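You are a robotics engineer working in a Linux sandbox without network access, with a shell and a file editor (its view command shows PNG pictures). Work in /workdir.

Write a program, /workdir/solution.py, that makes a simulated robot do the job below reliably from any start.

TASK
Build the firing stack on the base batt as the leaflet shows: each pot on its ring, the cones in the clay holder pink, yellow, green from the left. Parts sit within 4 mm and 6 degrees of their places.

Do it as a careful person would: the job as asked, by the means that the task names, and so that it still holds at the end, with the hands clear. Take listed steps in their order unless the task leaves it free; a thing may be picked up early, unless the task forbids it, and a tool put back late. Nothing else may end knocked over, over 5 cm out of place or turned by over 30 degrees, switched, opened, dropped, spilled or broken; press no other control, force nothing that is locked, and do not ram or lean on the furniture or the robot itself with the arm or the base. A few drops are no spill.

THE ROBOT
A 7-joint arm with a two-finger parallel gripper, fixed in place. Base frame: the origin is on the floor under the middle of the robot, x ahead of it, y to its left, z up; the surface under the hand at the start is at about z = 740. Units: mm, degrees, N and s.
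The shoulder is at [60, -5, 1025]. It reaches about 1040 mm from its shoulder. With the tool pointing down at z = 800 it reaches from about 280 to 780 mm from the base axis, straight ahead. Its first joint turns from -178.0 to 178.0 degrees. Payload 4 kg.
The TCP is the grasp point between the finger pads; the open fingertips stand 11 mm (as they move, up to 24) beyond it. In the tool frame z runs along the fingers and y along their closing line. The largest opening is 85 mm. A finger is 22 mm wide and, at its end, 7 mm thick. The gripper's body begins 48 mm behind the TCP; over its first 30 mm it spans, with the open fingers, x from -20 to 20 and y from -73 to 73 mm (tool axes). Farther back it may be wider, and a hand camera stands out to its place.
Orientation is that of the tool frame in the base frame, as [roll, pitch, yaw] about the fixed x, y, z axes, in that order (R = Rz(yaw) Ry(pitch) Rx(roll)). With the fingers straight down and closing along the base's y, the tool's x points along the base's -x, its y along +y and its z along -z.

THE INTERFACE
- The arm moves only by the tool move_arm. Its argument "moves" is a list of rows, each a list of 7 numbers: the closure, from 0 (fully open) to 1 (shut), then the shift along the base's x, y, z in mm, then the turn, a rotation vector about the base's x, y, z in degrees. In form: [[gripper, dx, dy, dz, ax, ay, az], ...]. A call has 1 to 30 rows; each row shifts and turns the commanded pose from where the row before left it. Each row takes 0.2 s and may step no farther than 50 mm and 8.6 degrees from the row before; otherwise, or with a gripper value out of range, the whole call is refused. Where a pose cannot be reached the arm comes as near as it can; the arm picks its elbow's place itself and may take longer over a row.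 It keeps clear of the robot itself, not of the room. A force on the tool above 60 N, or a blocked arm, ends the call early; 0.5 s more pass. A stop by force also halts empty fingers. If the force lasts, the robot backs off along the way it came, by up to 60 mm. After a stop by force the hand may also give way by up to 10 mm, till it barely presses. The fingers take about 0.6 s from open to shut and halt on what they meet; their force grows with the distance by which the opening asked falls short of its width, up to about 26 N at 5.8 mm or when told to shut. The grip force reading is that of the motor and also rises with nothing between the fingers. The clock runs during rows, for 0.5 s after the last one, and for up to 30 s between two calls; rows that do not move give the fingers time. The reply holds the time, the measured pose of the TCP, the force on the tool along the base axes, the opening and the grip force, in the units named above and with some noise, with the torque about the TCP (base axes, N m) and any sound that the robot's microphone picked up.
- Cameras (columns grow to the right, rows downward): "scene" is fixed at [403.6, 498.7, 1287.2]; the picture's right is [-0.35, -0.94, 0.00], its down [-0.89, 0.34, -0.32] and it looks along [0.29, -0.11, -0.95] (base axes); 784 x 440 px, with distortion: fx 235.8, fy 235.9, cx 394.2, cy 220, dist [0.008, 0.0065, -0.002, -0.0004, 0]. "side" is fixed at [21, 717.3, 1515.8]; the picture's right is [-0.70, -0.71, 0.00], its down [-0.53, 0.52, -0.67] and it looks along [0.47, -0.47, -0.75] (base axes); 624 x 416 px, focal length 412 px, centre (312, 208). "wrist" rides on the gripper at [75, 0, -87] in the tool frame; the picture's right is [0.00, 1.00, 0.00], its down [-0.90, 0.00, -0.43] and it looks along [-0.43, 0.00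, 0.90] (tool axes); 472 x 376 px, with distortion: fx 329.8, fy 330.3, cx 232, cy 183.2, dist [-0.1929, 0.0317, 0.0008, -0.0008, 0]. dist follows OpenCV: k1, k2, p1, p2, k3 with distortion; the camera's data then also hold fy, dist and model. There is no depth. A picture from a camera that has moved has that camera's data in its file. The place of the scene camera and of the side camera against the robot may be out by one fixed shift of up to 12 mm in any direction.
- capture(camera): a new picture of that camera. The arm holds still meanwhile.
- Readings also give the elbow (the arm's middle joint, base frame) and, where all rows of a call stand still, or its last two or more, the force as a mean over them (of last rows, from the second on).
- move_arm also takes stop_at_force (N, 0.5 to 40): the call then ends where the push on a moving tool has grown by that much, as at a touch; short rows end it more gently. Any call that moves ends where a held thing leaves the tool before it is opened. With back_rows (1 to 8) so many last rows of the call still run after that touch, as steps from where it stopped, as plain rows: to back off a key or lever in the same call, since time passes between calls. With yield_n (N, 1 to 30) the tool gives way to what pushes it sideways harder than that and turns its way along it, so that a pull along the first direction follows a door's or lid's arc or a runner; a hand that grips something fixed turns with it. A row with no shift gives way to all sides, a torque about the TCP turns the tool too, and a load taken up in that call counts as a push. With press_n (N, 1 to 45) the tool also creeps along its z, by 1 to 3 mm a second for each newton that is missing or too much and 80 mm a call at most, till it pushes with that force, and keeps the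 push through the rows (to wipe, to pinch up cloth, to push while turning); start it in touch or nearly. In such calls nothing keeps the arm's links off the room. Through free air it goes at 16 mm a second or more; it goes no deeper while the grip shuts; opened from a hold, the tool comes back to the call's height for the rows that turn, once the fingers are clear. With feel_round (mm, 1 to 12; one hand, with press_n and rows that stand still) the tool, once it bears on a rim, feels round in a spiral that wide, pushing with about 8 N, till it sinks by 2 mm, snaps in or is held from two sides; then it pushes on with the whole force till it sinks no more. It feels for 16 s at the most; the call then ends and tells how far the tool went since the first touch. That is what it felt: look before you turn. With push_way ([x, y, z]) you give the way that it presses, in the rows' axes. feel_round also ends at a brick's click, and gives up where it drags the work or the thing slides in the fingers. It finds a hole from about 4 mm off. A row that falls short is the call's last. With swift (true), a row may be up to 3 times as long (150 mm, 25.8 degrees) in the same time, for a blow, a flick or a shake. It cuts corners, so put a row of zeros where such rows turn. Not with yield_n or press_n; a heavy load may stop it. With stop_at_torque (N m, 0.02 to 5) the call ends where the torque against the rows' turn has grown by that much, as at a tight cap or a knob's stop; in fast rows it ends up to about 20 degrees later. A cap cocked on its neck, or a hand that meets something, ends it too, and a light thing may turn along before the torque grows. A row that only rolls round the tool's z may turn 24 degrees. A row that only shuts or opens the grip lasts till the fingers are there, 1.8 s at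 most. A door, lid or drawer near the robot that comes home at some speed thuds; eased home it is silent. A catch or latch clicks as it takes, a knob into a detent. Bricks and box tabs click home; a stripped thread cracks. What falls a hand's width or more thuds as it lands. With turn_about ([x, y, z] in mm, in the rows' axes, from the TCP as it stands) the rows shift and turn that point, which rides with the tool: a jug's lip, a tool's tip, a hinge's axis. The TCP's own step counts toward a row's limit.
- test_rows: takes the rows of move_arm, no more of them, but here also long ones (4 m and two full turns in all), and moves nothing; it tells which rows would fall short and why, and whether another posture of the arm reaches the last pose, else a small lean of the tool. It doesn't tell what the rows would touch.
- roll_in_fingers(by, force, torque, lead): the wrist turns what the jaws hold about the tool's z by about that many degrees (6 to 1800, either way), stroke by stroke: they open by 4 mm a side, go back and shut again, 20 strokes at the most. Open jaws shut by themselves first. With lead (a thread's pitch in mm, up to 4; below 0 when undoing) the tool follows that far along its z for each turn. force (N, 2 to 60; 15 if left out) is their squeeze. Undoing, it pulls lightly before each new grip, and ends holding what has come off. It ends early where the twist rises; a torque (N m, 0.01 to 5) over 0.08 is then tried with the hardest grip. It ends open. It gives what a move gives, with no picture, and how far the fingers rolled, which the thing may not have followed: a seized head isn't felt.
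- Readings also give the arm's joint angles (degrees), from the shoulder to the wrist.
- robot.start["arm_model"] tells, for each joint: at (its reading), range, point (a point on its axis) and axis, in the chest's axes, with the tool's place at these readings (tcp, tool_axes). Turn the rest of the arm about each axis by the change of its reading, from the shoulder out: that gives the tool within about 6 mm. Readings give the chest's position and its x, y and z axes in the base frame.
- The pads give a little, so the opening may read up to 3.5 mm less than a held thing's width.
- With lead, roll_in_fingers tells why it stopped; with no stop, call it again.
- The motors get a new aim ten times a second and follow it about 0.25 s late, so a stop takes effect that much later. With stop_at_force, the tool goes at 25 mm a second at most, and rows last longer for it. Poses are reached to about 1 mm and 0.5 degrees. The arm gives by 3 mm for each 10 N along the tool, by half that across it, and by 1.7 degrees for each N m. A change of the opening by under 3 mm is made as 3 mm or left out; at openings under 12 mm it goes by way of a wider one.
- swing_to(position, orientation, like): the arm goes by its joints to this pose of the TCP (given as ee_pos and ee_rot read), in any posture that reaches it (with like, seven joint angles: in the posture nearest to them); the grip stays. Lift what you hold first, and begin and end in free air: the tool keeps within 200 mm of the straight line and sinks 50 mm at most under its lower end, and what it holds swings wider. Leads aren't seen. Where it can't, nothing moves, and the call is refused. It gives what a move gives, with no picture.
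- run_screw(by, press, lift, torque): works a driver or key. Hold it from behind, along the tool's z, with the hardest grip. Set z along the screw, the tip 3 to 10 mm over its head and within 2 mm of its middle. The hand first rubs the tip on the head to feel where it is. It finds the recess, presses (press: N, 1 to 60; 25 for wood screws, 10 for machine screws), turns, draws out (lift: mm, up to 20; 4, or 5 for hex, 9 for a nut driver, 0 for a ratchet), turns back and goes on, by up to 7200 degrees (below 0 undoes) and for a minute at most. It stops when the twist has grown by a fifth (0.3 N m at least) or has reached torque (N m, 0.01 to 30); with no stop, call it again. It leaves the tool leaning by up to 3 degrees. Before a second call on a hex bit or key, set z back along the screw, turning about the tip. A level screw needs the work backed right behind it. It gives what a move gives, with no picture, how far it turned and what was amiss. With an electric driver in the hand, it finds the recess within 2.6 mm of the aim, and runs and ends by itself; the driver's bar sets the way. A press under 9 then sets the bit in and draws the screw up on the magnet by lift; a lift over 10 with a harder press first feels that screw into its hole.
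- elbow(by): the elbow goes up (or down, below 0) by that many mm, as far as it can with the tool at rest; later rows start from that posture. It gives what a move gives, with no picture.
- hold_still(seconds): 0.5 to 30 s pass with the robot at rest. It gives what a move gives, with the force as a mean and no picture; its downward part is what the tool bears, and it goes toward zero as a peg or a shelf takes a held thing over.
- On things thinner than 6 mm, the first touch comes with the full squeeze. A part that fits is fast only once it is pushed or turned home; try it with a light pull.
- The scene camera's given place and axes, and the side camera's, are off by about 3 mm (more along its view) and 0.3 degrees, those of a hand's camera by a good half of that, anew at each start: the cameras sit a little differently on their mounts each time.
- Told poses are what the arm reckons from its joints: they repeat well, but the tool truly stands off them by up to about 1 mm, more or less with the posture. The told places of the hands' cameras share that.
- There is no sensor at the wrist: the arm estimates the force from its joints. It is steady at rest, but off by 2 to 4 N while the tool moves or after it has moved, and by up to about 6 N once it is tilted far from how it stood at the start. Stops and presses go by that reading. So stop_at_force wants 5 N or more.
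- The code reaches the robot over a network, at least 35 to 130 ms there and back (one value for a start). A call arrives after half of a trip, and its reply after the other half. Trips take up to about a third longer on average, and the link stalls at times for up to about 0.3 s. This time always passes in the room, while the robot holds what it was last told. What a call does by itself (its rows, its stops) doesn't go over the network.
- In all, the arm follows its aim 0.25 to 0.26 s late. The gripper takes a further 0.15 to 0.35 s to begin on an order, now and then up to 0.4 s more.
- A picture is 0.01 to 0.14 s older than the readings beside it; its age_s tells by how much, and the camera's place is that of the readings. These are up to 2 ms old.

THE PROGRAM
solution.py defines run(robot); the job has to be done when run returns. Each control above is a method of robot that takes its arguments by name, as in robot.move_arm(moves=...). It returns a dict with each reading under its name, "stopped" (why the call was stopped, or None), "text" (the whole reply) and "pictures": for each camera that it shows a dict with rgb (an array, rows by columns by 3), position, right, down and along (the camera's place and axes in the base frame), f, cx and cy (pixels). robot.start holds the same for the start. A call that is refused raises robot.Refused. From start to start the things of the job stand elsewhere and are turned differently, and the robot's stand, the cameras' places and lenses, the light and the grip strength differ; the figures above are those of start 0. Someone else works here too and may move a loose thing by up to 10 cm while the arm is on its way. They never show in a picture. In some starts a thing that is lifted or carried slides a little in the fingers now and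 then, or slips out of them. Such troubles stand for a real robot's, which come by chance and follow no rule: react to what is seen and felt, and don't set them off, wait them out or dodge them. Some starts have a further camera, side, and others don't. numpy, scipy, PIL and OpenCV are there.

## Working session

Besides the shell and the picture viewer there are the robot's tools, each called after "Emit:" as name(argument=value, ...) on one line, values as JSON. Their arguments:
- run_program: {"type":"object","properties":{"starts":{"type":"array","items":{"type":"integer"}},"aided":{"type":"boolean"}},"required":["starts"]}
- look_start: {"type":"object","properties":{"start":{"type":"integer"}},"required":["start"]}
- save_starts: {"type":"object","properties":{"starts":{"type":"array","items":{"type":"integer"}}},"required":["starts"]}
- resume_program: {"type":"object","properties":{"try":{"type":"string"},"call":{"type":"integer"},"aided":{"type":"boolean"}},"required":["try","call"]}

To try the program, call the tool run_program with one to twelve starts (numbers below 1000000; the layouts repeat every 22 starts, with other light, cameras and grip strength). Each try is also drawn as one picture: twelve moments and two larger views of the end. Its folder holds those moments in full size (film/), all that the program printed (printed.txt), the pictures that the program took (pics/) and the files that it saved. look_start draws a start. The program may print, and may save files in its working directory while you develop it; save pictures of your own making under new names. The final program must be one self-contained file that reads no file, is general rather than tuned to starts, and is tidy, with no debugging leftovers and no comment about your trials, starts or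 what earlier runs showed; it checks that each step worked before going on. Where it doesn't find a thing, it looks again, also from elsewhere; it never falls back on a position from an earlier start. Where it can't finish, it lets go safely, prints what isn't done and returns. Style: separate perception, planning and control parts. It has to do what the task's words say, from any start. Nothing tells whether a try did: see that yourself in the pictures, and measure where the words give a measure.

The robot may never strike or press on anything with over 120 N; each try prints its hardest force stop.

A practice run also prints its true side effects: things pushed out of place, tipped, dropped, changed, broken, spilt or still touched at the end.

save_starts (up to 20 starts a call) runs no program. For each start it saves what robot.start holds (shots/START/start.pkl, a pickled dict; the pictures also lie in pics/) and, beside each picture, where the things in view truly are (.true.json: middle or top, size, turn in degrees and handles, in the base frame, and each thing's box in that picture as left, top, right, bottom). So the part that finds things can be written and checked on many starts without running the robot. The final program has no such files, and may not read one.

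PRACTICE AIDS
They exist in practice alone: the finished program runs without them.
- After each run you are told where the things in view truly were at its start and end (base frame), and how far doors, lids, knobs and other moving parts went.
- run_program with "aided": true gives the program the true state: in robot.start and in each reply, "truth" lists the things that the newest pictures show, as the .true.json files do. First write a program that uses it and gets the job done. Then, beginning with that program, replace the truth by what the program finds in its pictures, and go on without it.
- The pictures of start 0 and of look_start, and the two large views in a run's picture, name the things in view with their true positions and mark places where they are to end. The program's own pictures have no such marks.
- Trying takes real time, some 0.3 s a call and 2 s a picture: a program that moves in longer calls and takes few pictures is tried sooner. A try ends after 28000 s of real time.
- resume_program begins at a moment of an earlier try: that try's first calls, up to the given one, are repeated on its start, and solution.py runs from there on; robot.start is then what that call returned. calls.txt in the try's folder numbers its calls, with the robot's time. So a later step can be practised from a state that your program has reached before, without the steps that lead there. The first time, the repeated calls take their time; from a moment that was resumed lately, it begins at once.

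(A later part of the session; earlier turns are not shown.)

Emit:
run_program(starts=[1100,1101,1102,1103,1104,1105,1106,1107,1108,1109,1110,1111], aided=true)

```text
start 1100: the program ran to its end; ended at 553 s after 360 calls; force stops 0; side effects: none; picture: runs/035_start1100/film.png
truly, at the start (base frame, mm): base batt middle [454.0, 137.0, 752.0], turned -179.0 degrees; tall kiln prop middle [385.0, 250.0, 787.0], turned 96.0 degrees; tall kiln prop middle [399.0, 419.0, 787.0], turned 133.0 degrees; tall kiln prop middle [331.0, 327.0, 787.0], turned 175.0 degrees; short kiln prop middle [683.0, 128.0, 773.0], turned -43.0 degrees; short kiln prop middle [369.0, -25.0, 773.0], turned -177.0 degrees; short kiln prop middle [297.0, -84.0, 773.0], turned -41.0 degrees; slotted shelf middle [534.0, 516.0, 762.0], turned -86.0 degrees; slotted shelf middle [565.0, -55.0, 762.0], turned -90.0 degrees; cone holder middle [598.0, 121.0, 747.0], turned -87.0 degrees; firing cone middle [654.0, 77.0, 769.0], turned -97.0 degrees; firing cone middle [565.0, 361.0, 769.0], turned -67.0 degrees; firing cone middle [706.0, 244.0, 769.0], turned 117.0 degrees; salt jar middle [451.0, 286.0, 761.0], turned -160.0 degrees; salt jar lid middle [326.0, 456.0, 753.0], turned -148.0 degrees; bud vase middle [406.0, -101.0, 773.0], turned 12.0 degrees
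truly, at the end (base frame, mm): base batt middle [455.0, 137.0, 752.0], turned -179.0 degrees; tall kiln prop middle [537.0, 195.0, 803.0], turned 82.0 degrees; tall kiln prop middle [456.0, 79.0, 803.0], turned 88.0 degrees; tall kiln prop middle [371.0, 193.0, 803.0], turned 161.0 degrees; short kiln prop middle [537.0, 195.0, 875.0], turned -27.0 degrees; short kiln prop middle [371.0, 193.0, 875.0], turned -146.0 degrees; short kiln prop middle [456.0, 79.0, 875.0], turned -40.0 degrees; slotted shelf middle [455.0, 135.0, 896.0], turned -179.0 degrees; slotted shelf middle [455.0, 136.0, 838.0], turned -179.0 degrees; cone holder middle [454.0, 187.0, 763.0], turned -179.0 degrees; firing cone middle [486.0, 192.0, 790.0], turned -58.0 degrees; firing cone middle [456.0, 192.0, 790.0], turned -59.0 degrees; firing cone middle [424.0, 186.0, 790.0], turned -178.0 degrees; salt jar middle [521.0, 113.0, 777.0], turned 170.0 degrees; salt jar lid middle [521.0, 113.0, 804.0], turned 167.0 degrees; bud vase middle [389.0, 112.0, 789.0], turned 43.0 degrees
[553s] The stack is built.

start 1101: the program ran to its end; ended at 520 s after 350 calls; force stops 0; side effects: none; picture: runs/035_start1101/film.png
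truly, at the start (base frame, mm): base batt middle [229.0, -507.0, 752.0], turned 170.0 degrees; tall kiln prop middle [442.0, -457.0, 787.0], turned 65.0 degrees; tall kiln prop middle [229.0, -354.0, 787.0], turned 24.0 degrees; tall kiln prop middle [279.0, -368.0, 787.0], turned 81.0 degrees; short kiln prop middle [406.0, -353.0, 773.0], turned -2.0 degrees; short kiln prop middle [-49.0, -387.0, 773.0], turned 56.0 degrees; short kiln prop middle [174.0, -360.0, 773.0], turned -17.0 degrees; slotted shelf middle [505.0, -615.0, 762.0], turned 180.0 degrees; slotted shelf middle [-5.0, -639.0, 762.0], turned 175.0 degrees; cone holder middle [177.0, -648.0, 747.0], turned 178.0 degrees; firing cone middle [283.0, -668.0, 769.0], turned 172.0 degrees; firing cone middle [379.0, -421.0, 769.0], turned -81.0 degrees; firing cone middle [323.0, -673.0, 769.0], turned 172.0 degrees; salt jar middle [472.0, -384.0, 761.0], turned 140.0 degrees; salt jar lid middle [598.0, -443.0, 753.0], turned 141.0 degrees; bud vase middle [-52.0, -490.0, 773.0], turned -161.0 degrees
truly, at the end (base frame, mm): base batt middle [229.0, -507.0, 752.0], turned 170.0 degrees; tall kiln prop middle [157.0, -436.0, 803.0], turned 40.0 degrees; tall kiln prop middle [320.0, -465.0, 803.0], turned 29.0 degrees; tall kiln prop middle [218.0, -564.0, 803.0], turned 71.0 degrees; short kiln prop middle [157.0, -437.0, 875.0], turned -27.0 degrees; short kiln prop middle [320.0, -466.0, 875.0], turned 106.0 degrees; short kiln prop middle [218.0, -565.0, 875.0], turned -12.0 degrees; slotted shelf middle [229.0, -508.0, 838.0], turned 170.0 degrees; slotted shelf middle [228.0, -506.0, 896.0], turned 170.0 degrees; cone holder middle [237.0, -459.0, 763.0], turned 170.0 degrees; firing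 cone middle [267.0, -464.0, 790.0], turned 170.0 degrees; firing cone middle [240.0, -456.0, 790.0], turned -69.0 degrees; firing cone middle [210.0, -450.0, 790.0], turned -70.0 degrees; salt jar middle [289.0, -542.0, 777.0], turned 115.0 degrees; salt jar lid middle [290.0, -543.0, 804.0], turned 116.0 degrees; bud vase middle [160.0, -519.0, 789.0], turned -141.0 degrees
[520s] The stack is built.

start 1102: the program ran to its end; ended at 595 s after 395 calls; force stops 0; side effects: none; picture: runs/035_start1102/film.png
truly, at the start (base frame, mm): base batt middle [555.0, -309.0, 752.0], turned -142.0 degrees; tall kiln prop middle [417.0, -272.0, 787.0], turned -147.0 degrees; tall kiln prop middle [662.0, -204.0, 787.0], turned -44.0 degrees; tall kiln prop middle [753.0, -13.0, 787.0], turned 98.0 degrees; short kiln prop middle [410.0, -416.0, 773.0], turned -77.0 degrees; short kiln prop middle [270.0, -442.0, 773.0], turned -31.0 degrees; short kiln prop middle [491.0, -192.0, 773.0], turned -121.0 degrees; slotted shelf middle [856.0, -134.0, 762.0], turned -139.0 degrees; slotted shelf middle [467.0, -561.0, 762.0], turned -140.0 degrees; cone holder middle [647.0, -496.0, 747.0], turned -40.0 degrees; firing cone middle [755.0, -428.0, 769.0], turned 25.0 degrees; firing cone middle [725.0, -259.0, 769.0], turned 147.0 degrees; firing cone middle [803.0, -363.0, 769.0], turned -121.0 degrees; salt jar middle [624.0, -113.0, 761.0], turned -132.0 degrees; salt jar lid middle [685.0, -58.0, 753.0], turned 65.0 degrees; bud vase middle [285.0, -610.0, 773.0], turned -134.0 degrees
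truly, at the end (base frame, mm): base batt middle [555.0, -309.0, 752.0], turned -142.0 degrees; tall kiln prop middle [590.0, -354.0, 803.0], turned -139.0 degrees; tall kiln prop middle [454.0, -315.0, 803.0], turned -68.0 degrees; tall kiln prop middle [585.0, -213.0, 803.0], turned 75.0 degrees; short kiln prop middle [590.0, -355.0, 875.0], turned -54.0 degrees; short kiln prop middle [586.0, -213.0, 875.0], turned 7.0 degrees; short kiln prop middle [454.0, -316.0, 875.0], turned -143.0 degrees; slotted shelf middle [555.0, -309.0, 838.0], turned -142.0 degrees; slotted shelf middle [556.0, -309.0, 896.0], turned -142.0 degrees; cone holder middle [524.0, -271.0, 763.0], turned -142.0 degrees; firing cone middle [543.0, -251.0, 790.0], turned 98.0 degrees; firing cone middle [523.0, -271.0, 790.0], turned -141.0 degrees; firing cone middle [499.0, -285.0, 790.0], turned -22.0 degrees; salt jar middle [622.0, -287.0, 777.0], turned -149.0 degrees; salt jar lid middle [622.0, -287.0, 804.0], turned 43.0 degrees; bud vase middle [518.0, -369.0, 789.0], turned -96.0 degrees
[404s] Setback: the cup slipped out of the fingers.
[595s] The stack is built.

start 1103: the program ran to its end; ended at 543 s after 353 calls; force stops 0; side effects: none; picture: runs/035_start1103/film.png
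truly, at the start (base frame, mm): base batt middle [468.0, -159.0, 752.0], turned -130.0 degrees; tall kiln prop middle [386.0, -30.0, 787.0], turned -138.0 degrees; tall kiln prop middle [667.0, 42.0, 787.0], turned 10.0 degrees; tall kiln prop middle [855.0, -4.0, 787.0], turned 115.0 degrees; short kiln prop middle [533.0, -394.0, 773.0], turned -4.0 degrees; short kiln prop middle [342.0, -281.0, 773.0], turned 108.0 degrees; short kiln prop middle [206.0, -363.0, 773.0], turned -57.0 degrees; slotted shelf middle [721.0, -77.0, 762.0], turned -135.0 degrees; slotted shelf middle [360.0, -455.0, 762.0], turned -117.0 degrees; cone holder middle [500.0, -325.0, 747.0], turned -131.0 degrees; firing cone middle [624.0, -329.0, 769.0], turned 2.0 degrees; firing cone middle [627.0, -209.0, 769.0], turned -137.0 degrees; firing cone middle [667.0, -263.0, 769.0], turned -72.0 degrees; salt jar middle [654.0, 145.0, 761.0], turned 119.0 degrees; salt jar lid middle [543.0, 93.0, 753.0], turned 150.0 degrees; bud vase middle [71.0, -448.0, 773.0], turned 112.0 degrees
truly, at the end (base frame, mm): base batt middle [469.0, -159.0, 752.0], turned -130.0 degrees; tall kiln prop middle [512.0, -196.0, 803.0], turned -163.0 degrees; tall kiln prop middle [371.0, -185.0, 803.0], turned -15.0 degrees; tall kiln prop middle [478.0, -59.0, 803.0], turned 165.0 degrees; short kiln prop middle [513.0, -197.0, 875.0], turned 16.0 degrees; short kiln prop middle [371.0, -186.0, 875.0], turned 127.0 degrees; short kiln prop middle [479.0, -59.0, 875.0], turned 8.0 degrees; slotted shelf middle [470.0, -159.0, 896.0], turned -131.0 degrees; slotted shelf middle [469.0, -159.0, 838.0], turned -130.0 degrees; firing cone middle [449.0, -100.0, 790.0], turned -10.0 degrees; firing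 cone middle [432.0, -128.0, 790.0], turned -131.0 degrees; firing cone middle [412.0, -145.0, 790.0], turned -10.0 degrees; salt jar middle [529.0, -124.0, 777.0], turned 94.0 degrees; salt jar lid middle [529.0, -124.0, 804.0], turned 125.0 degrees; bud vase middle [444.0, -224.0, 789.0], turned 176.0 degrees; drip dish middle [530.0, -124.0, 847.0], turned 62.0 degrees
[542s] The stack is built.

start 1104: the program ran to its end; ended at 822 s after 475 calls; force stops 0; side effects: none; picture: runs/035_start1104/film.png
truly, at the start (base frame, mm): base batt middle [459.0, 276.0, 752.0], turned -45.0 degrees; tall kiln prop middle [526.0, 109.0, 787.0], turned 139.0 degrees; tall kiln prop middle [121.0, 528.0, 787.0], turned -86.0 degrees; tall kiln prop middle [221.0, 312.0, 787.0], turned -62.0 degrees; short kiln prop middle [576.0, -17.0, 773.0], turned 14.0 degrees; short kiln prop middle [526.0, 40.0, 773.0], turned 96.0 degrees; short kiln prop middle [693.0, -82.0, 773.0], turned 111.0 degrees; slotted shelf middle [350.0, 496.0, 762.0], turned -46.0 degrees; slotted shelf middle [732.0, 148.0, 762.0], turned -46.0 degrees; cone holder middle [656.0, 300.0, 747.0], turned -98.0 degrees; firing cone middle [616.0, 378.0, 769.0], turned -171.0 degrees; firing cone middle [524.0, 504.0, 769.0], turned -70.0 degrees; firing cone middle [524.0, 386.0, 769.0], turned -43.0 degrees; salt jar middle [184.0, 390.0, 761.0], turned -119.0 degrees; salt jar lid middle [100.0, 457.0, 753.0], turned -51.0 degrees; bud vase middle [827.0, -41.0, 773.0], turned -95.0 degrees
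truly, at the end (base frame, mm): base batt middle [459.0, 276.0, 752.0], turned -45.0 degrees; tall kiln prop middle [360.0, 294.0, 803.0], turned 169.0 degrees; tall kiln prop middle [477.0, 177.0, 803.0], turned -145.0 degrees; tall kiln prop middle [500.0, 316.0, 803.0], turned -92.0 degrees; short kiln prop middle [576.0, -17.0, 773.0], turned 14.0 degrees; short kiln prop middle [526.0, 40.0, 773.0], turned 96.0 degrees; short kiln prop middle [693.0, -82.0, 773.0], turned 111.0 degrees; slotted shelf middle [350.0, 496.0, 762.0], turned -46.0 degrees; slotted shelf middle [732.0, 148.0, 762.0], turned -46.0 degrees; cone holder middle [424.0, 241.0, 763.0], turned -45.0 degrees; firing cone middle [402.0, 258.0, 790.0], turned -165.0 degrees; firing cone middle [358.0, 175.0, 743.0], turned 22.0 degrees; firing cone middle [612.0, 76.0, 769.0], turned -75.0 degrees; salt jar middle [430.0, 340.0, 777.0], turned -149.0 degrees; salt jar lid middle [430.0, 340.0, 804.0], turned -95.0 degrees; bud vase middle [522.0, 247.0, 789.0], turned -65.0 degrees
[329s] Inspection: the holder is out of place.
[482s] Setback: the yellow cone does not sit right.
[557s] Setback: no grasp suits the yellow cone.
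[694s] Setback: no grasp suits the yellow cone.
[727s] Setback: no grasp suits the yellow cone.
[758s] Setback: no grasp suits the yellow cone.
[790s] Setback: no grasp suits the yellow cone.
[822s] Not done: yellow cone, green cone, lower shelf, dish, cup, bowl, left short prop, right short prop, back short prop, top shelf.

start 1105: the program ran to its end; ended at 526 s after 355 calls; force stops 0; side effects: none; picture: runs/035_start1105/film.png
truly, at the start (base frame, mm): base batt middle [286.0, -527.0, 752.0], turned -178.0 degrees; tall kiln prop middle [370.0, -748.0, 787.0], turned 138.0 degrees; tall kiln prop middle [270.0, -409.0, 787.0], turned 151.0 degrees; tall kiln prop middle [601.0, -463.0, 787.0], turned -137.0 degrees; short kiln prop middle [197.0, -408.0, 773.0], turned -93.0 degrees; short kiln prop middle [-14.0, -346.0, 773.0], turned -167.0 degrees; short kiln prop middle [38.0, -408.0, 773.0], turned -107.0 degrees; slotted shelf middle [603.0, -615.0, 762.0], turned -158.0 degrees; slotted shelf middle [41.0, -622.0, 762.0], turned 179.0 degrees; cone holder middle [209.0, -696.0, 747.0], turned -148.0 degrees; firing cone middle [315.0, -648.0, 769.0], turned 180.0 degrees; firing cone middle [446.0, -720.0, 769.0], turned -112.0 degrees; firing cone middle [355.0, -648.0, 769.0], turned 180.0 degrees; salt jar middle [731.0, -378.0, 761.0], turned -94.0 degrees; salt jar lid middle [675.0, -453.0, 753.0], turned -174.0 degrees; bud vase middle [132.0, -424.0, 773.0], turned -26.0 degrees
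truly, at the end (base frame, mm): base batt middle [286.0, -527.0, 752.0], turned -178.0 degrees; tall kiln prop middle [202.0, -474.0, 803.0], turned 96.0 degrees; tall kiln prop middle [288.0, -585.0, 803.0], turned 139.0 degrees; tall kiln prop middle [366.0, -467.0, 803.0], turned -149.0 degrees; short kiln prop middle [366.0, -468.0, 875.0], turned -75.0 degrees; short kiln prop middle [288.0, -585.0, 875.0], turned -134.0 degrees; short kiln prop middle [201.0, -475.0, 875.0], turned -90.0 degrees; slotted shelf middle [287.0, -529.0, 896.0], turned -177.0 degrees; slotted shelf middle [287.0, -528.0, 838.0], turned -178.0 degrees; cone holder middle [285.0, -478.0, 763.0], turned -178.0 degrees; firing cone middle [314.0, -477.0, 790.0], turned -177.0 degrees; firing cone middle [284.0, -478.0, 790.0], turned -177.0 degrees; firing cone middle [257.0, -475.0, 790.0], turned -58.0 degrees; salt jar middle [353.0, -549.0, 777.0], turned -119.0 degrees; salt jar lid middle [354.0, -549.0, 804.0], turned 158.0 degrees; bud vase middle [221.0, -554.0, 789.0], turned -23.0 degrees
[526s] The stack is built.

start 1106: the program ran to its end; ended at 518 s after 354 calls; force stops 0; side effects: none; picture: runs/035_start1106/film.png
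truly, at the start (base frame, mm): base batt middle [520.0, -209.0, 752.0], turned -141.0 degrees; tall kiln prop middle [487.0, -55.0, 787.0], turned 41.0 degrees; tall kiln prop middle [676.0, 35.0, 787.0], turned -109.0 degrees; tall kiln prop middle [681.0, 114.0, 787.0], turned -78.0 degrees; short kiln prop middle [378.0, -178.0, 773.0], turned -180.0 degrees; short kiln prop middle [347.0, -260.0, 773.0], turned 60.0 degrees; short kiln prop middle [207.0, -304.0, 773.0], turned 158.0 degrees; slotted shelf middle [787.0, -72.0, 762.0], turned -148.0 degrees; slotted shelf middle [323.0, -471.0, 762.0], turned -137.0 degrees; cone holder middle [502.0, -414.0, 747.0], turned -131.0 degrees; firing cone middle [585.0, -383.0, 769.0], turned -71.0 degrees; firing cone middle [724.0, -318.0, 769.0], turned 50.0 degrees; firing cone middle [639.0, -400.0, 769.0], turned -170.0 degrees; salt jar middle [616.0, 63.0, 761.0], turned -135.0 degrees; salt jar lid middle [597.0, -53.0, 753.0], turned -135.0 degrees; bud vase middle [397.0, -314.0, 773.0], turned -135.0 degrees
truly, at the end (base frame, mm): base batt middle [520.0, -209.0, 752.0], turned -141.0 degrees; tall kiln prop middle [549.0, -113.0, 803.0], turned 35.0 degrees; tall kiln prop middle [556.0, -255.0, 803.0], turned -145.0 degrees; tall kiln prop middle [420.0, -217.0, 803.0], turned -114.0 degrees; short kiln prop middle [420.0, -217.0, 875.0], turned 173.0 degrees; short kiln prop middle [550.0, -114.0, 875.0], turned 84.0 degrees; short kiln prop middle [557.0, -255.0, 875.0], turned -164.0 degrees; slotted shelf middle [521.0, -210.0, 896.0], turned -142.0 degrees; slotted shelf middle [521.0, -210.0, 838.0], turned -142.0 degrees; cone holder middle [490.0, -171.0, 763.0], turned -141.0 degrees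; firing cone middle [512.0, -147.0, 790.0], turned -21.0 degrees; firing cone middle [485.0, -169.0, 790.0], turned 99.0 degrees; firing cone middle [466.0, -189.0, 790.0], turned -141.0 degrees; salt jar middle [587.0, -188.0, 777.0], turned -156.0 degrees; salt jar lid middle [587.0, -188.0, 804.0], turned -141.0 degrees; bud vase middle [483.0, -270.0, 789.0], turned -126.0 degrees
[518s] The stack is built.

start 1107: the program ran to its end; ended at 523 s after 354 calls; force stops 0; side effects: none; picture: runs/035_start1107/film.png
truly, at the start (base frame, mm): base batt middle [487.0, -182.0, 752.0], turned -131.0 degrees; tall kiln prop middle [599.0, -66.0, 787.0], turned 49.0 degrees; tall kiln prop middle [510.0, 88.0, 787.0], turned -119.0 degrees; tall kiln prop middle [650.0, 242.0, 787.0], turned 37.0 degrees; short kiln prop middle [319.0, -241.0, 773.0], turned 23.0 degrees; short kiln prop middle [86.0, -387.0, 773.0], turned 10.0 degrees; short kiln prop middle [209.0, -304.0, 773.0], turned 15.0 degrees; slotted shelf middle [798.0, -26.0, 762.0], turned -122.0 degrees; slotted shelf middle [396.0, -435.0, 762.0], turned -143.0 degrees; cone holder middle [545.0, -348.0, 747.0], turned 149.0 degrees; firing cone middle [639.0, -212.0, 769.0], turned -140.0 degrees; firing cone middle [608.0, -306.0, 769.0], turned 156.0 degrees; firing cone middle [688.0, -276.0, 769.0], turned -77.0 degrees; salt jar middle [771.0, 186.0, 761.0], turned -127.0 degrees; salt jar lid middle [697.0, 77.0, 753.0], turned 127.0 degrees; bud vase middle [265.0, -369.0, 773.0], turned -107.0 degrees
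truly, at the end (base frame, mm): base batt middle [487.0, -182.0, 752.0], turned -131.0 degrees; tall kiln prop middle [499.0, -83.0, 803.0], turned 53.0 degrees; tall kiln prop middle [390.0, -207.0, 803.0], turned -161.0 degrees; tall kiln prop middle [531.0, -220.0, 803.0], turned -4.0 degrees; short kiln prop middle [531.0, -220.0, 875.0], turned 41.0 degrees; short kiln prop middle [500.0, -83.0, 875.0], turned 89.0 degrees; short kiln prop middle [391.0, -207.0, 875.0], turned 49.0 degrees; slotted shelf middle [489.0, -183.0, 896.0], turned -131.0 degrees; slotted shelf middle [488.0, -182.0, 838.0], turned -131.0 degrees; cone holder middle [451.0, -150.0, 763.0], turned -132.0 degrees; firing cone middle [471.0, -127.0, 790.0], turned -132.0 degrees; firing cone middle [447.0, -149.0, 790.0], turned 109.0 degrees; firing cone middle [430.0, -167.0, 790.0], turned -12.0 degrees; salt jar middle [549.0, -149.0, 777.0], turned -168.0 degrees; salt jar lid middle [549.0, -148.0, 804.0], turned 101.0 degrees; bud vase middle [462.0, -247.0, 789.0], turned -73.0 degrees
[523s] The stack is built.

start 1108: the program ran to its end; ended at 559 s after 350 calls; force stops 0; side effects: none; picture: runs/035_start1108/film.png
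truly, at the start (base frame, mm): base batt middle [479.0, -242.0, 752.0], turned -138.0 degrees; tall kiln prop middle [814.0, 105.0, 787.0], turned -153.0 degrees; tall kiln prop middle [426.0, -86.0, 787.0], turned -92.0 degrees; tall kiln prop middle [554.0, 14.0, 787.0], turned 51.0 degrees; short kiln prop middle [391.0, -138.0, 773.0], turned 83.0 degrees; short kiln prop middle [368.0, -329.0, 773.0], turned 134.0 degrees; short kiln prop middle [332.0, -190.0, 773.0], turned -47.0 degrees; slotted shelf middle [774.0, -86.0, 762.0], turned -134.0 degrees; slotted shelf middle [413.0, -511.0, 762.0], turned -124.0 degrees; cone holder middle [584.0, -411.0, 747.0], turned 64.0 degrees; firing cone middle [525.0, -357.0, 769.0], turned -26.0 degrees; firing cone middle [715.0, -218.0, 769.0], turned -112.0 degrees; firing cone middle [801.0, -218.0, 769.0], turned -43.0 degrees; salt jar middle [684.0, 66.0, 761.0], turned -174.0 degrees; salt jar lid middle [489.0, -33.0, 753.0], turned 30.0 degrees; bud vase middle [197.0, -430.0, 773.0], turned 84.0 degrees
truly, at the end (base frame, mm): base batt middle [479.0, -242.0, 752.0], turned -138.0 degrees; tall kiln prop middle [503.0, -144.0, 803.0], turned -171.0 degrees; tall kiln prop middle [518.0, -285.0, 803.0], turned -110.0 degrees; tall kiln prop middle [379.0, -255.0, 803.0], turned 2.0 degrees; short kiln prop middle [380.0, -255.0, 875.0], turned 65.0 degrees; short kiln prop middle [503.0, -144.0, 875.0], turned 146.0 degrees; short kiln prop middle [519.0, -286.0, 875.0], turned -51.0 degrees; slotted shelf middle [480.0, -244.0, 896.0], turned -138.0 degrees; slotted shelf middle [480.0, -243.0, 838.0], turned -138.0 degrees; cone holder middle [446.0, -205.0, 763.0], turned -138.0 degrees; firing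 cone middle [467.0, -180.0, 790.0], turned -18.0 degrees; firing cone middle [441.0, -204.0, 790.0], turned 102.0 degrees; firing cone middle [423.0, -225.0, 790.0], turned -138.0 degrees; salt jar middle [545.0, -216.0, 777.0], turned 153.0 degrees; salt jar lid middle [545.0, -215.0, 804.0], turned 12.0 degrees; bud vase middle [446.0, -304.0, 789.0], turned 112.0 degrees
[559s] The stack is built.

start 1109: the program ran to its end; ended at 604 s after 378 calls; force stops 0; side effects: none; picture: runs/035_start1109/film.png
truly, at the start (base frame, mm): base batt middle [262.0, -516.0, 752.0], turned -172.0 degrees; tall kiln prop middle [149.0, -390.0, 787.0], turned 153.0 degrees; tall kiln prop middle [547.0, -412.0, 787.0], turned -63.0 degrees; tall kiln prop middle [509.0, -354.0, 787.0], turned -71.0 degrees; short kiln prop middle [32.0, -389.0, 773.0], turned 149.0 degrees; short kiln prop middle [99.0, -442.0, 773.0], turned -62.0 degrees; short kiln prop middle [44.0, -484.0, 773.0], turned -178.0 degrees; slotted shelf middle [526.0, -587.0, 762.0], turned 159.0 degrees; slotted shelf middle [-5.0, -615.0, 762.0], turned 180.0 degrees; cone holder middle [137.0, -715.0, 747.0], turned 21.0 degrees; firing cone middle [262.0, -735.0, 769.0], turned -142.0 degrees; firing cone middle [453.0, -732.0, 769.0], turned 63.0 degrees; firing cone middle [286.0, -668.0, 769.0], turned -167.0 degrees; salt jar middle [617.0, -410.0, 761.0], turned -100.0 degrees; salt jar lid middle [214.0, -376.0, 753.0], turned -14.0 degrees; bud vase middle [-172.0, -421.0, 773.0], turned -86.0 degrees
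truly, at the end (base frame, mm): base batt middle [262.0, -516.0, 752.0], turned -172.0 degrees; tall kiln prop middle [269.0, -574.0, 803.0], turned 161.0 degrees; tall kiln prop middle [172.0, -470.0, 803.0], turned -100.0 degrees; tall kiln prop middle [336.0, -449.0, 803.0], turned -94.0 degrees; short kiln prop middle [269.0, -574.0, 875.0], turned 171.0 degrees; short kiln prop middle [336.0, -449.0, 875.0], turned -39.0 degrees; short kiln prop middle [172.0, -471.0, 875.0], turned -170.0 degrees; slotted shelf middle [261.0, -517.0, 896.0], turned -172.0 degrees; slotted shelf middle [262.0, -516.0, 838.0], turned -172.0 degrees; cone holder middle [255.0, -468.0, 763.0], turned -173.0 degrees; firing cone middle [284.0, -464.0, 790.0], turned -173.0 degrees; firing cone middle [254.0, -468.0, 790.0], turned -175.0 degrees; firing cone middle [226.0, -467.0, 790.0], turned -53.0 degrees; salt jar middle [331.0, -532.0, 777.0], turned -127.0 degrees; salt jar lid middle [331.0, -532.0, 804.0], turned -6.0 degrees; bud vase middle [200.0, -549.0, 789.0], turned -49.0 degrees
[330s] Setback: the shelf slipped out of the fingers.
[603s] The stack is built.

start 1110: the program ran to its end; ended at 552 s after 357 calls; force stops 0; side effects: none; picture: runs/035_start1110/film.png
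truly, at the start (base frame, mm): base batt middle [262.0, -435.0, 752.0], turned -180.0 degrees; tall kiln prop middle [639.0, -322.0, 787.0], turned 39.0 degrees; tall kiln prop middle [651.0, -386.0, 787.0], turned 103.0 degrees; tall kiln prop middle [295.0, -324.0, 787.0], turned -84.0 degrees; short kiln prop middle [224.0, -307.0, 773.0], turned -176.0 degrees; short kiln prop middle [-67.0, -401.0, 773.0], turned 64.0 degrees; short kiln prop middle [175.0, -309.0, 773.0], turned -26.0 degrees; slotted shelf middle [584.0, -573.0, 762.0], turned -178.0 degrees; slotted shelf middle [13.0, -576.0, 762.0], turned 178.0 degrees; cone holder middle [205.0, -644.0, 747.0], turned -145.0 degrees; firing cone middle [238.0, -567.0, 769.0], turned -49.0 degrees; firing cone middle [296.0, -652.0, 769.0], turned 143.0 degrees; firing cone middle [431.0, -676.0, 769.0], turned 71.0 degrees; salt jar middle [448.0, -440.0, 761.0], turned -19.0 degrees; salt jar lid middle [578.0, -441.0, 753.0], turned -25.0 degrees; bud vase middle [-158.0, -412.0, 773.0], turned 129.0 degrees
truly, at the end (base frame, mm): base batt middle [262.0, -435.0, 752.0], turned -180.0 degrees; tall kiln prop middle [263.0, -493.0, 803.0], turned -6.0 degrees; tall kiln prop middle [179.0, -378.0, 803.0], turned 56.0 degrees; tall kiln prop middle [345.0, -379.0, 803.0], turned -83.0 degrees; short kiln prop middle [179.0, -378.0, 875.0], turned 170.0 degrees; short kiln prop middle [345.0, -379.0, 875.0], turned 124.0 degrees; short kiln prop middle [262.0, -493.0, 875.0], turned -28.0 degrees; slotted shelf middle [262.0, -436.0, 896.0], turned -180.0 degrees; slotted shelf middle [262.0, -436.0, 838.0], turned -180.0 degrees; cone holder middle [261.0, -386.0, 763.0], turned -180.0 degrees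; firing cone middle [294.0, -382.0, 790.0], turned -60.0 degrees; firing cone middle [261.0, -386.0, 790.0], turned -179.0 degrees; firing cone middle [231.0, -386.0, 790.0], turned -179.0 degrees; salt jar middle [328.0, -459.0, 777.0], turned -34.0 degrees; salt jar lid middle [328.0, -459.0, 804.0], turned -40.0 degrees; bud vase middle [196.0, -460.0, 789.0], turned 179.0 degrees
[552s] The stack is built.

start 1111: the program ran to its end; ended at 575 s after 386 calls; force stops 0; side effects: none; picture: runs/035_start1111/film.png
truly, at the start (base frame, mm): base batt middle [473.0, -8.0, 752.0], turned -1.0 degrees; tall kiln prop middle [365.0, 302.0, 787.0], turned 161.0 degrees; tall kiln prop middle [547.0, 400.0, 787.0], turned -34.0 degrees; tall kiln prop middle [358.0, 152.0, 787.0], turned -119.0 degrees; short kiln prop middle [493.0, -122.0, 773.0], turned 112.0 degrees; short kiln prop middle [369.0, -189.0, 773.0], turned -168.0 degrees; short kiln prop middle [524.0, -191.0, 773.0], turned 27.0 degrees; slotted shelf middle [625.0, 216.0, 762.0], turned -89.0 degrees; slotted shelf middle [633.0, -342.0, 762.0], turned -91.0 degrees; cone holder middle [663.0, -132.0, 747.0], turned -109.0 degrees; firing cone middle [732.0, -69.0, 769.0], turned 86.0 degrees; firing cone middle [734.0, -10.0, 769.0], turned 142.0 degrees; firing cone middle [734.0, 102.0, 769.0], turned 9.0 degrees; salt jar middle [460.0, 293.0, 761.0], turned -151.0 degrees; salt jar lid middle [412.0, 418.0, 753.0], turned -19.0 degrees; bud vase middle [448.0, -438.0, 773.0], turned 131.0 degrees
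truly, at the end (base frame, mm): base batt middle [473.0, -8.0, 752.0], turned -1.0 degrees; tall kiln prop middle [390.0, -63.0, 803.0], turned 100.0 degrees; tall kiln prop middle [475.0, 50.0, 803.0], turned -64.0 degrees; tall kiln prop middle [555.0, -66.0, 803.0], turned -150.0 degrees; short kiln prop middle [555.0, -66.0, 875.0], turned 126.0 degrees; short kiln prop middle [474.0, 50.0, 875.0], turned -124.0 degrees; short kiln prop middle [390.0, -64.0, 875.0], turned 41.0 degrees; slotted shelf middle [473.0, -8.0, 896.0], turned 0.0 degrees; slotted shelf middle [474.0, -7.0, 838.0], turned -1.0 degrees; cone holder middle [475.0, -54.0, 763.0], turned 0.0 degrees; firing cone middle [443.0, -59.0, 790.0], turned 119.0 degrees; firing cone middle [473.0, -58.0, 790.0], turned 120.0 degrees; firing cone middle [502.0, -57.0, 790.0], turned 119.0 degrees; salt jar middle [408.0, 18.0, 777.0], turned -179.0 degrees; salt jar lid middle [408.0, 18.0, 804.0], turned -65.0 degrees; bud vase middle [539.0, 15.0, 789.0], turned 176.0 degrees
[575s] The stack is built.
```

```bash
cd /workdir; python3 ev.py 035; cat ev.py; grep -n "" runs/035_start1104/notes.txt | sed -n 1,22p | cut -c1-200;  awk '/back tall prop/{f=1} f' runs/035_start1104/notes.txt | cut -c1-230 | head -80
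```

```text
035_start1100 15 slottshel1[0. 2. 0.] firincone1[ 0.4 -1.3  0. ] saltjar0[0.6 0.9 0. ] yaw 1.0 tilt 0.0
035_start1101 15 firincone1[0.4 1.6 0. ] slottshel1[ 1.2 -0.8  0. ] firincone2[1.  0.8 0. ] yaw 1.0 tilt 0.0
035_start1102 15 firincone1[ 1.9 -0.1  0. ] firincone2[1.7 0.3 0. ] firincone0[1.4 0.6 0. ] yaw 1.0 tilt 0.0
035_start1103 15 firincone2[-1.7  1.   0. ] budvase0[-0.3 -1.6  0. ] tallprop2[ 0.7 -1.3  0. ] yaw 1.0 tilt 0.0
035_start1104 12 shortprop1[ 335.6  -30.7 -102. ] slottshel0[283.5 102.5 -76. ] firincone2[218.2  16.7 -21. ] yaw 53.0 tilt 94.0
035_start1105 15 slottshel1[-0.9  2.   0. ] shortprop1[0.1 2.1 0. ] tallprop1[-0.9  1.1  0. ] yaw 1.0 tilt 0.0
035_start1106 15 shortprop0[-0.1  2.1  0. ] saltjar0[0.9 1.6 0. ] saltlid0[0.9 1.6 0. ] yaw 1.0 tilt 0.0
035_start1107 15 slottshel1[-0.6  2.2  0. ] firincone1[-1.   1.8  0. ] shortprop0[-0.2  1.9  0. ] yaw 1.0 tilt 0.0
035_start1108 15 slottshel1[0.6 2.2 0. ] shortprop2[-0.3  1.5  0. ] slottshel0[-0.1  1.4  0. ] yaw 0.0 tilt 0.0
035_start1109 15 firincone0[0.9 1.1 0. ] firincone1[1.1 0.9 0. ] slottshel1[1.1 0.9 0. ] yaw 3.0 tilt 0.0
035_start1110 15 firincone1[1.  0.6 0. ] firincone2[1.  0.6 0. ] conehold0[1.  0.2 0. ] yaw 1.0 tilt 0.0
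035_start1111 15 firincone2[2.2 5.2 0. ] firincone1[3.2 3.7 0. ] conehold0[2.8 3.2 0. ] yaw 1.0 tilt 0.0
from lab import *
NAMES={'tall kiln prop':[(*p,63) for p in PEGS],'short kiln prop':[(*p,135) for p in PEGS],'slotted shelf':[(0,0,98),(0,0,156)],'cone holder':[(*HOLDER_PLACE,23)],'salt jar':[(*RINGS[0],37)],'salt jar lid':[(*RINGS[0],64)],'bud vase':[(*RINGS[1],49)],'firing cone':[(x,y+HOLDER_PLACE[1],50) for x,y in SOCKETS]}
def errors(truth):
    b=[t for t in truth if t['name']=='base batt'][0]; B=upright(*b['centre'][:2],740,b['yaw']); out={}
    for t in truth:
        if t['name'] in NAMES:
            c=np.array(t['centre'],float)
            if t['name']=='firing cone': c=c-2.75*heading(t['yaw']+90)
            p=apply(inverse(B),c); E=p-np.array(NAMES[t['name']]); i=np.linalg.norm(E,axis=1).argmin()
            yaw=wrap(t['yaw']-b['yaw'],120 if 'cone'==t['name'][-4:] else 360) if t['name'] in('slotted shelf','cone holder','firing cone') else 0
            out[t['name'].split()[0][:5]+t['name'].split()[-1][:4]+str(i)]=np.array([*E[i],yaw,t['tilt']])
    return out
if __name__=='__main__':
    A={}
    for d in sorted(sum([glob.glob(f'runs/{a}*') for a in sys.argv[1:] if a!='-m'],[])):
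        L=runlog(d[5:]); tr=[v['truth'] for v in L['views'] if v['truth']]
        if not tr: continue
        e=errors(tr[-1]); w=sorted(e,key=lambda k:-np.linalg.norm(e[k][:3]))[:3]
        print(d[5:],len(e),' '.join(f'{k}{np.round(e[k][:3],1)}' for k in w),'yaw',max(abs(v[3]) for v in e.values()),'tilt',max(v[4] for v in e.values()))
        for k in e:
            if np.linalg.norm(e[k][:3])<6: A.setdefault(k,[]).append(e[k])
    if '-m' in sys.argv:
        for k in sorted(A): print(k,np.mean(A[k],0)[:4],np.std(A[k],0)[:2])
1:  48.6 v15  survey 22 table 739.9 zoom 0.9983 lacking [] spots 279 [20s cpu]
2:  69.4 v16    track approach cone holder ok s0.80 d (-0.0 -0.3 0.1) (-0.0 0.0 -0.1)
3:  73.3 v17    track take cone holder ok s0.74 d (0.2 0.2 0.3) (-0.0 0.0 0.0)
4:  75.1 v18    track take cone holder ok s0.75 d (0.5 -0.1 0.0) (-0.4 0.1 0.3)
5:  76.8 v18  take cone holder w 32.0 cost 2.8 lean 0 polar (27 667 795 235) q (23 64 -12 48 11 70 50) 
6:  80.5 v19    track sight cone holder ok s0.81 d (-0.0 0.1 -0.0) (0.3 -0.3 0.0)
7:  80.5 v19    stack ok s0.78 d (0.8 0.2 0.3) (-0.0 0.0 -0.0)
8:  82.2 v20    track sight cone holder ok s0.75 d (0.0 -0.1 -0.1) (-0.2 -0.0 -0.0)
9:  82.2 v20    stack ok s0.54 d (0.1 0.1 0.2) (-0.0 -0.0 0.1)
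10:  84.5 v20    move STOP stopped in row 8: the force on the tool changed  left (0.4 -0.4 -6.2) F (-1.6 -0.2 1.7) w 32.0 
11:  84.5 v21    track sight cone holder ok s0.77 d (0.0 0.1 0.1) (0.0 -0.3 0.0)
12:  84.5 v21    stack ok s0.62 d (-0.2 0.2 -0.3) (-0.0 0.0 -0.0)
13:  84.5 v21  seat True 
14:  87.6 v22    stack ok s0.85 d (0.1 -0.3 0.3) (0.0 0.0 -0.0)
15:  87.6 v22    track build cone holder ok s0.86 d (0.6 -0.2 -0.1) (0.0 -0.1 -0.2)
16:  87.6 v22  build holder (0.1 0.6 0.1)(0.4 -0.5 -0.0) 
17:  92.8 v23    track approach pink cone ok s0.68 d (-0.5 0.1 0.0) (0.0 -0.0 -0.7)
18:  96.9 v24    track take pink cone ok s0.45 d (-0.3 0.3 0.1) (0.0 -0.0 0.4)
19:  98.4 v25    track take pink cone ok s0.66 d (-0.3 -0.6 0.0) (0.0 -0.2 -0.3)
20: 100.1 v25  take pink cone w 15.6 cost 0.1 lean 0 polar (35 673 816 125) q (38 62 12 45 -11 73 -50) 
21: 103.3 v26    track sight pink cone ok s0.41 d (0.4 -0.4 0.0) (-0.8 -0.2 -0.2)
22: 103.3 v26    track sight pink cone ok s0.87 d (2.7 -0.7 -1.2) (-1.7 -6.2 -0.8)
 320.1 v93  build back tall prop (0.7 0.0 0.9)(0.2 0.0 -0.0) 
 329.2 v95    stack ok s0.55 d (-0.0 0.0 0.0) (-0.0 0.0 0.1)
 329.2 v95    track inspect tall prop ok s0.65 d (-0.1 -0.2 0.1) (-0.3 0.1 -0.0)
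 329.2 v95    track inspect tall prop ok s0.69 d (-0.2 0.0 0.2) (0.1 -0.0 -0.0)
 329.2 v95    track inspect tall prop ok s0.76 d (-0.0 -0.3 0.1) (-0.3 0.0 0.0)
 329.2 v95    track inspect lid ok s0.50 d (0.0 -0.1 -0.2) (-0.1 -0.1 -0.0)
 329.2 v95    track inspect vase ok s0.69 d (-0.1 -0.4 0.1) (-0.4 0.2 -0.0)
 329.2 v95    track inspect green cone ok s0.79 d (-0.2 0.2 0.5) (-0.1 -0.1 -2.1)
 329.2 v95    track inspect yellow cone ok s0.70 d (-0.2 1.5 -0.5) (-0.1 -0.1 0.0)
 329.2 v95    track inspect pink cone ok s0.71 d (0.0 0.3 -0.1) (-0.0 0.1 0.8)
 329.2 v95  ## Inspection: the holder is out of place.
 329.2 v95  inspect open 12 back tall prop (0.7 0.3 1.2)(-0.0 -0.1 -0.0) right tall prop (0.9 0.1 1.3)(0.0 0.1 -0.0) left tall prop (-0.3 -1.0 0.6)(-0.2 0.1 0.0) lid (-0.0 0.4 0.4)(0.1 -0.1 0.0) vase (0.4 0.3 1.0)(-0.2 0.0 0.0) ja
 329.2 v95  stopover green cone (np.float64(0.5), '(608 76 740)') 
 336.9 v96    track approach green cone ok s0.73 d (-0.1 0.2 0.0) (0.0 0.0 2.0)
 340.9 v97    track take green cone ok s0.69 d (-0.3 0.3 0.1) (0.0 -0.0 1.2)
 342.4 v98    track take green cone ok s0.78 d (0.1 -0.2 -0.0) (0.1 -0.0 -0.7)
 344.1 v98  take green cone w 16.0 cost 0.5 lean 0 polar (30 444 836 134) q (31 33 2 104 -2 43 -44) STOPOVER 
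 348.3 v99    track sight green cone ok s0.92 d (-0.2 0.1 0.0) (0.1 0.1 -0.6)
 352.8 v99    move STOP stopped in row 12: the force on the tool changed left (-0.2 -0.1 -13.3) F (0.4 -0.1 1.5) w 16.0 
 355.7 v100   track set_aside green cone ok s0.85 d (0.4 -0.1 -0.0) (0.1 0.2 0.2)
 355.7 v100 set_aside (608 76 740) tilt 0 
 355.7 v100 put_aside True green cone 
 355.7 v100 stopover pink cone (np.float64(0.6), '(258 376 740)') 
 364.6 v101   track approach pink cone ok s0.57 d (0.8 -0.5 0.0) (-0.0 0.0 4.0)
 368.5 v102   track take pink cone ok s0.61 d (-0.2 0.3 0.0) (-0.0 0.0 -3.9)
 370.1 v103   track take pink cone ok s0.60 d (-0.4 -0.4 -0.0) (0.0 -0.0 -0.7)
 371.8 v103 take pink cone w 15.6 cost 0.6 lean 0 polar (38 432 836 253) q (19 35 -28 106 23 44 51) STOPOVER 
 375.7 v104   track sight pink cone ok s0.91 d (-0.2 -0.2 -0.1) (-0.2 0.3 -0.1)
 380.1 v104   move STOP stopped in row 11: the force on the tool changed left (-0.1 0.3 -13.1) F (-0.7 1.1 2.5) w 15.6 
 382.9 v105   track set_aside pink cone ok s0.86 d (-0.2 0.4 0.1) (0.2 0.1 0.5)
 382.9 v105 set_aside (258 376 740) tilt 0 
 382.9 v105 put_aside True pink cone 
 382.9 v105 stopover yellow cone (np.float64(0.6), '(608 426 740)') 
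 393.1 v106   track approach yellow cone ok s0.75 d (-2.3 0.6 0.0) (0.0 0.0 -0.2)
 397.1 v107   track take yellow cone ok s0.74 d (-0.3 0.0 0.1) (0.0 0.0 -0.6)
 398.4 v108   track take yellow cone ok s0.82 d (0.3 -0.4 0.0) (0.1 0.0 0.5)
 400.1 v108 take yellow cone w 15.2 cost 0.6 lean 12 polar (34 433 838 132) q (45 29 6 114 13 31 -65) STOPOVER 
 404.5 v109   track sight yellow cone ok s0.86 d (0.4 -0.2 -0.0) (-0.1 -0.3 -0.6)
 409.4 v109   move STOP stopped in row 14: the force on the tool changed left (-0.8 -0.7 -12.3) F (-0.3 2.1 2.1) w 15.2 
 412.4 v110   track set_aside yellow cone ok s0.70 d (-0.2 0.1 0.3) (-0.0 -0.1 0.5)
 412.4 v110 set_aside (608 426 740) tilt 0 
 412.4 v110 put_aside True yellow cone 
 417.2 v111   track approach cone holder ok s0.82 d (-0.1 0.2 0.1) (0.0 0.0 0.1)
 421.1 v112   track take cone holder ok s0.63 d (0.1 0.1 0.2) (0.0 0.0 -0.0)
 423.1 v113   track take cone holder ok s0.73 d (-0.7 0.1 0.0) (0.7 0.7 -0.2)
 424.9 v113 take cone holder w 32.0 cost 4.1 lean 0 polar (34 438 811 102) q (38 35 7 107 -6 37 -73) 
 425.9 v114   track sight cone holder ok s0.78 d (-0.1 -0.0 0.0) (-0.1 0.4 -0.0)
 425.9 v114   stack ok s0.68 d (-0.1 0.8 -0.3) (0.0 -0.0 0.0)
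 427.9 v115   track sight cone holder ok s0.71 d (0.0 0.1 -0.0) (0.3 -0.3 0.0)
 427.9 v115   stack ok s0.52 d (-0.2 0.0 0.2) (0.0 -0.0 0.0)
 430.4 v115   move STOP stopped in row 8: the force on the tool changed  left (-0.8 -0.3 -6.3) F (0.4 0.9 -0.2) w 32.0 
 430.4 v116   track sight cone holder ok s0.71 d (-0.0 -0.0 0.1) (0.5 0.7 0.1)
 430.4 v116   stack ok s0.54 d (0.2 -0.3 -0.0) (-0.0 -0.0 0.1)
 430.4 v116 seat True 
 433.5 v117   stack ok s0.68 d (-0.0 -0.3 0.0) (-0.0 0.0 -0.1)
 433.5 v117   track build cone holder ok s0.88 d (-0.5 -1.3 0.2) (-0.0 -0.3 0.2)
 433.5 v117 build holder (0.3 -0.2 0.5)(0.2 0.6 0.5) 
 437.7 v118   track approach pink cone ok s0.76 d (-0.6 -0.1 -0.0) (0.0 0.0 -0.3)
 441.7 v119   track take pink cone ok s0.73 d (-0.2 -0.2 -0.0) (-0.0 0.0 -0.3)
 443.0 v120   track take pink cone ok s0.70 d (-0.0 -0.0 -0.0) (-0.1 0.1 0.2)
 444.7 v120 take pink cone w 15.6 cost 0.1 lean 0 polar (62 425 816 133) q (57 34 -7 108 7 38 -53) 
 448.6 v121   track sight pink cone ok s0.80 d (-0.0 0.1 -0.0) (0.1 -0.1 0.3)
 448.6 v121   stack ok s0.62 d (0.2 -0.1 -0.2) (0.0 -0.0 0.0)
 448.6 v121   track locate cone holder ok s0.81 d (0.1 0.1 0.0) (0.0 0.0 -0.2)
 450.7 v122   track sight pink cone ok s0.78 d (0.1 0.2 -0.0) (0.2 -0.1 -0.1)
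 450.7 v122   stack ok s0.60 d (-0.1 0.2 0.2) (0.0 0.0 0.0)
 450.7 v122   track locate cone holder ok s0.76 d (-0.0 0.0 -0.0) (-0.0 0.0 0.1)
 454.2 v122   move STOP stopped in row 13: the force on the tool changed left (-0.1 -0.4 -6.4) F (0.4 -0.1 2.4) w 15.6 
 454.2 v123   track sight pink cone ok s0.73 d (0.1 0.1 -0.1) (0.1 -0.1 -0.2)
 454.2 v123   stack ok s0.55 d (0.2 0.0 0.1) (0.0 0.0 0.0)
 454.2 v123   track locate cone holder ok s0.72 d (-0.0 0.0 0.0) (0.0 0.0 -0.1)
 454.2 v123 seat True 
 457.5 v124   stack ok s0.61 d (0.1 -0.4 -0.4) (-0.0 -0.0 -0.0)
 457.5 v124   track locate cone holder ok s0.72 d (0.0 0.0 -0.1) (0.0 -0.0 -0.0)
 457.5 v124   track build pink cone ok s0.64 d (-0.1 -0.4 0.1) (-0.5 0.3 -0.7)
 457.5 v124 build pink cone (0.5 0.3 0.8)(0.0 0.2 -1.0) 
 462.4 v125   track approach yellow cone ok s0.71 d (0.1 -0.2 0.0) (-0.0 -0.0 0.2)
 466.3 v126   track take yellow cone ok s0.68 d (-0.1 0.3 0.0) (0.0 -0.0 0.2)
 467.8 v127   track take yellow cone ok s0.59 d (-0.2 -1.1 -0.0) (-0.0 -0.1 -0.7)
 469.6 v127 take yellow cone w 13.6 cost 1.4 lean 12 polar (38 694 825 128) q (45 60 7 51 4 64 -58) 
```

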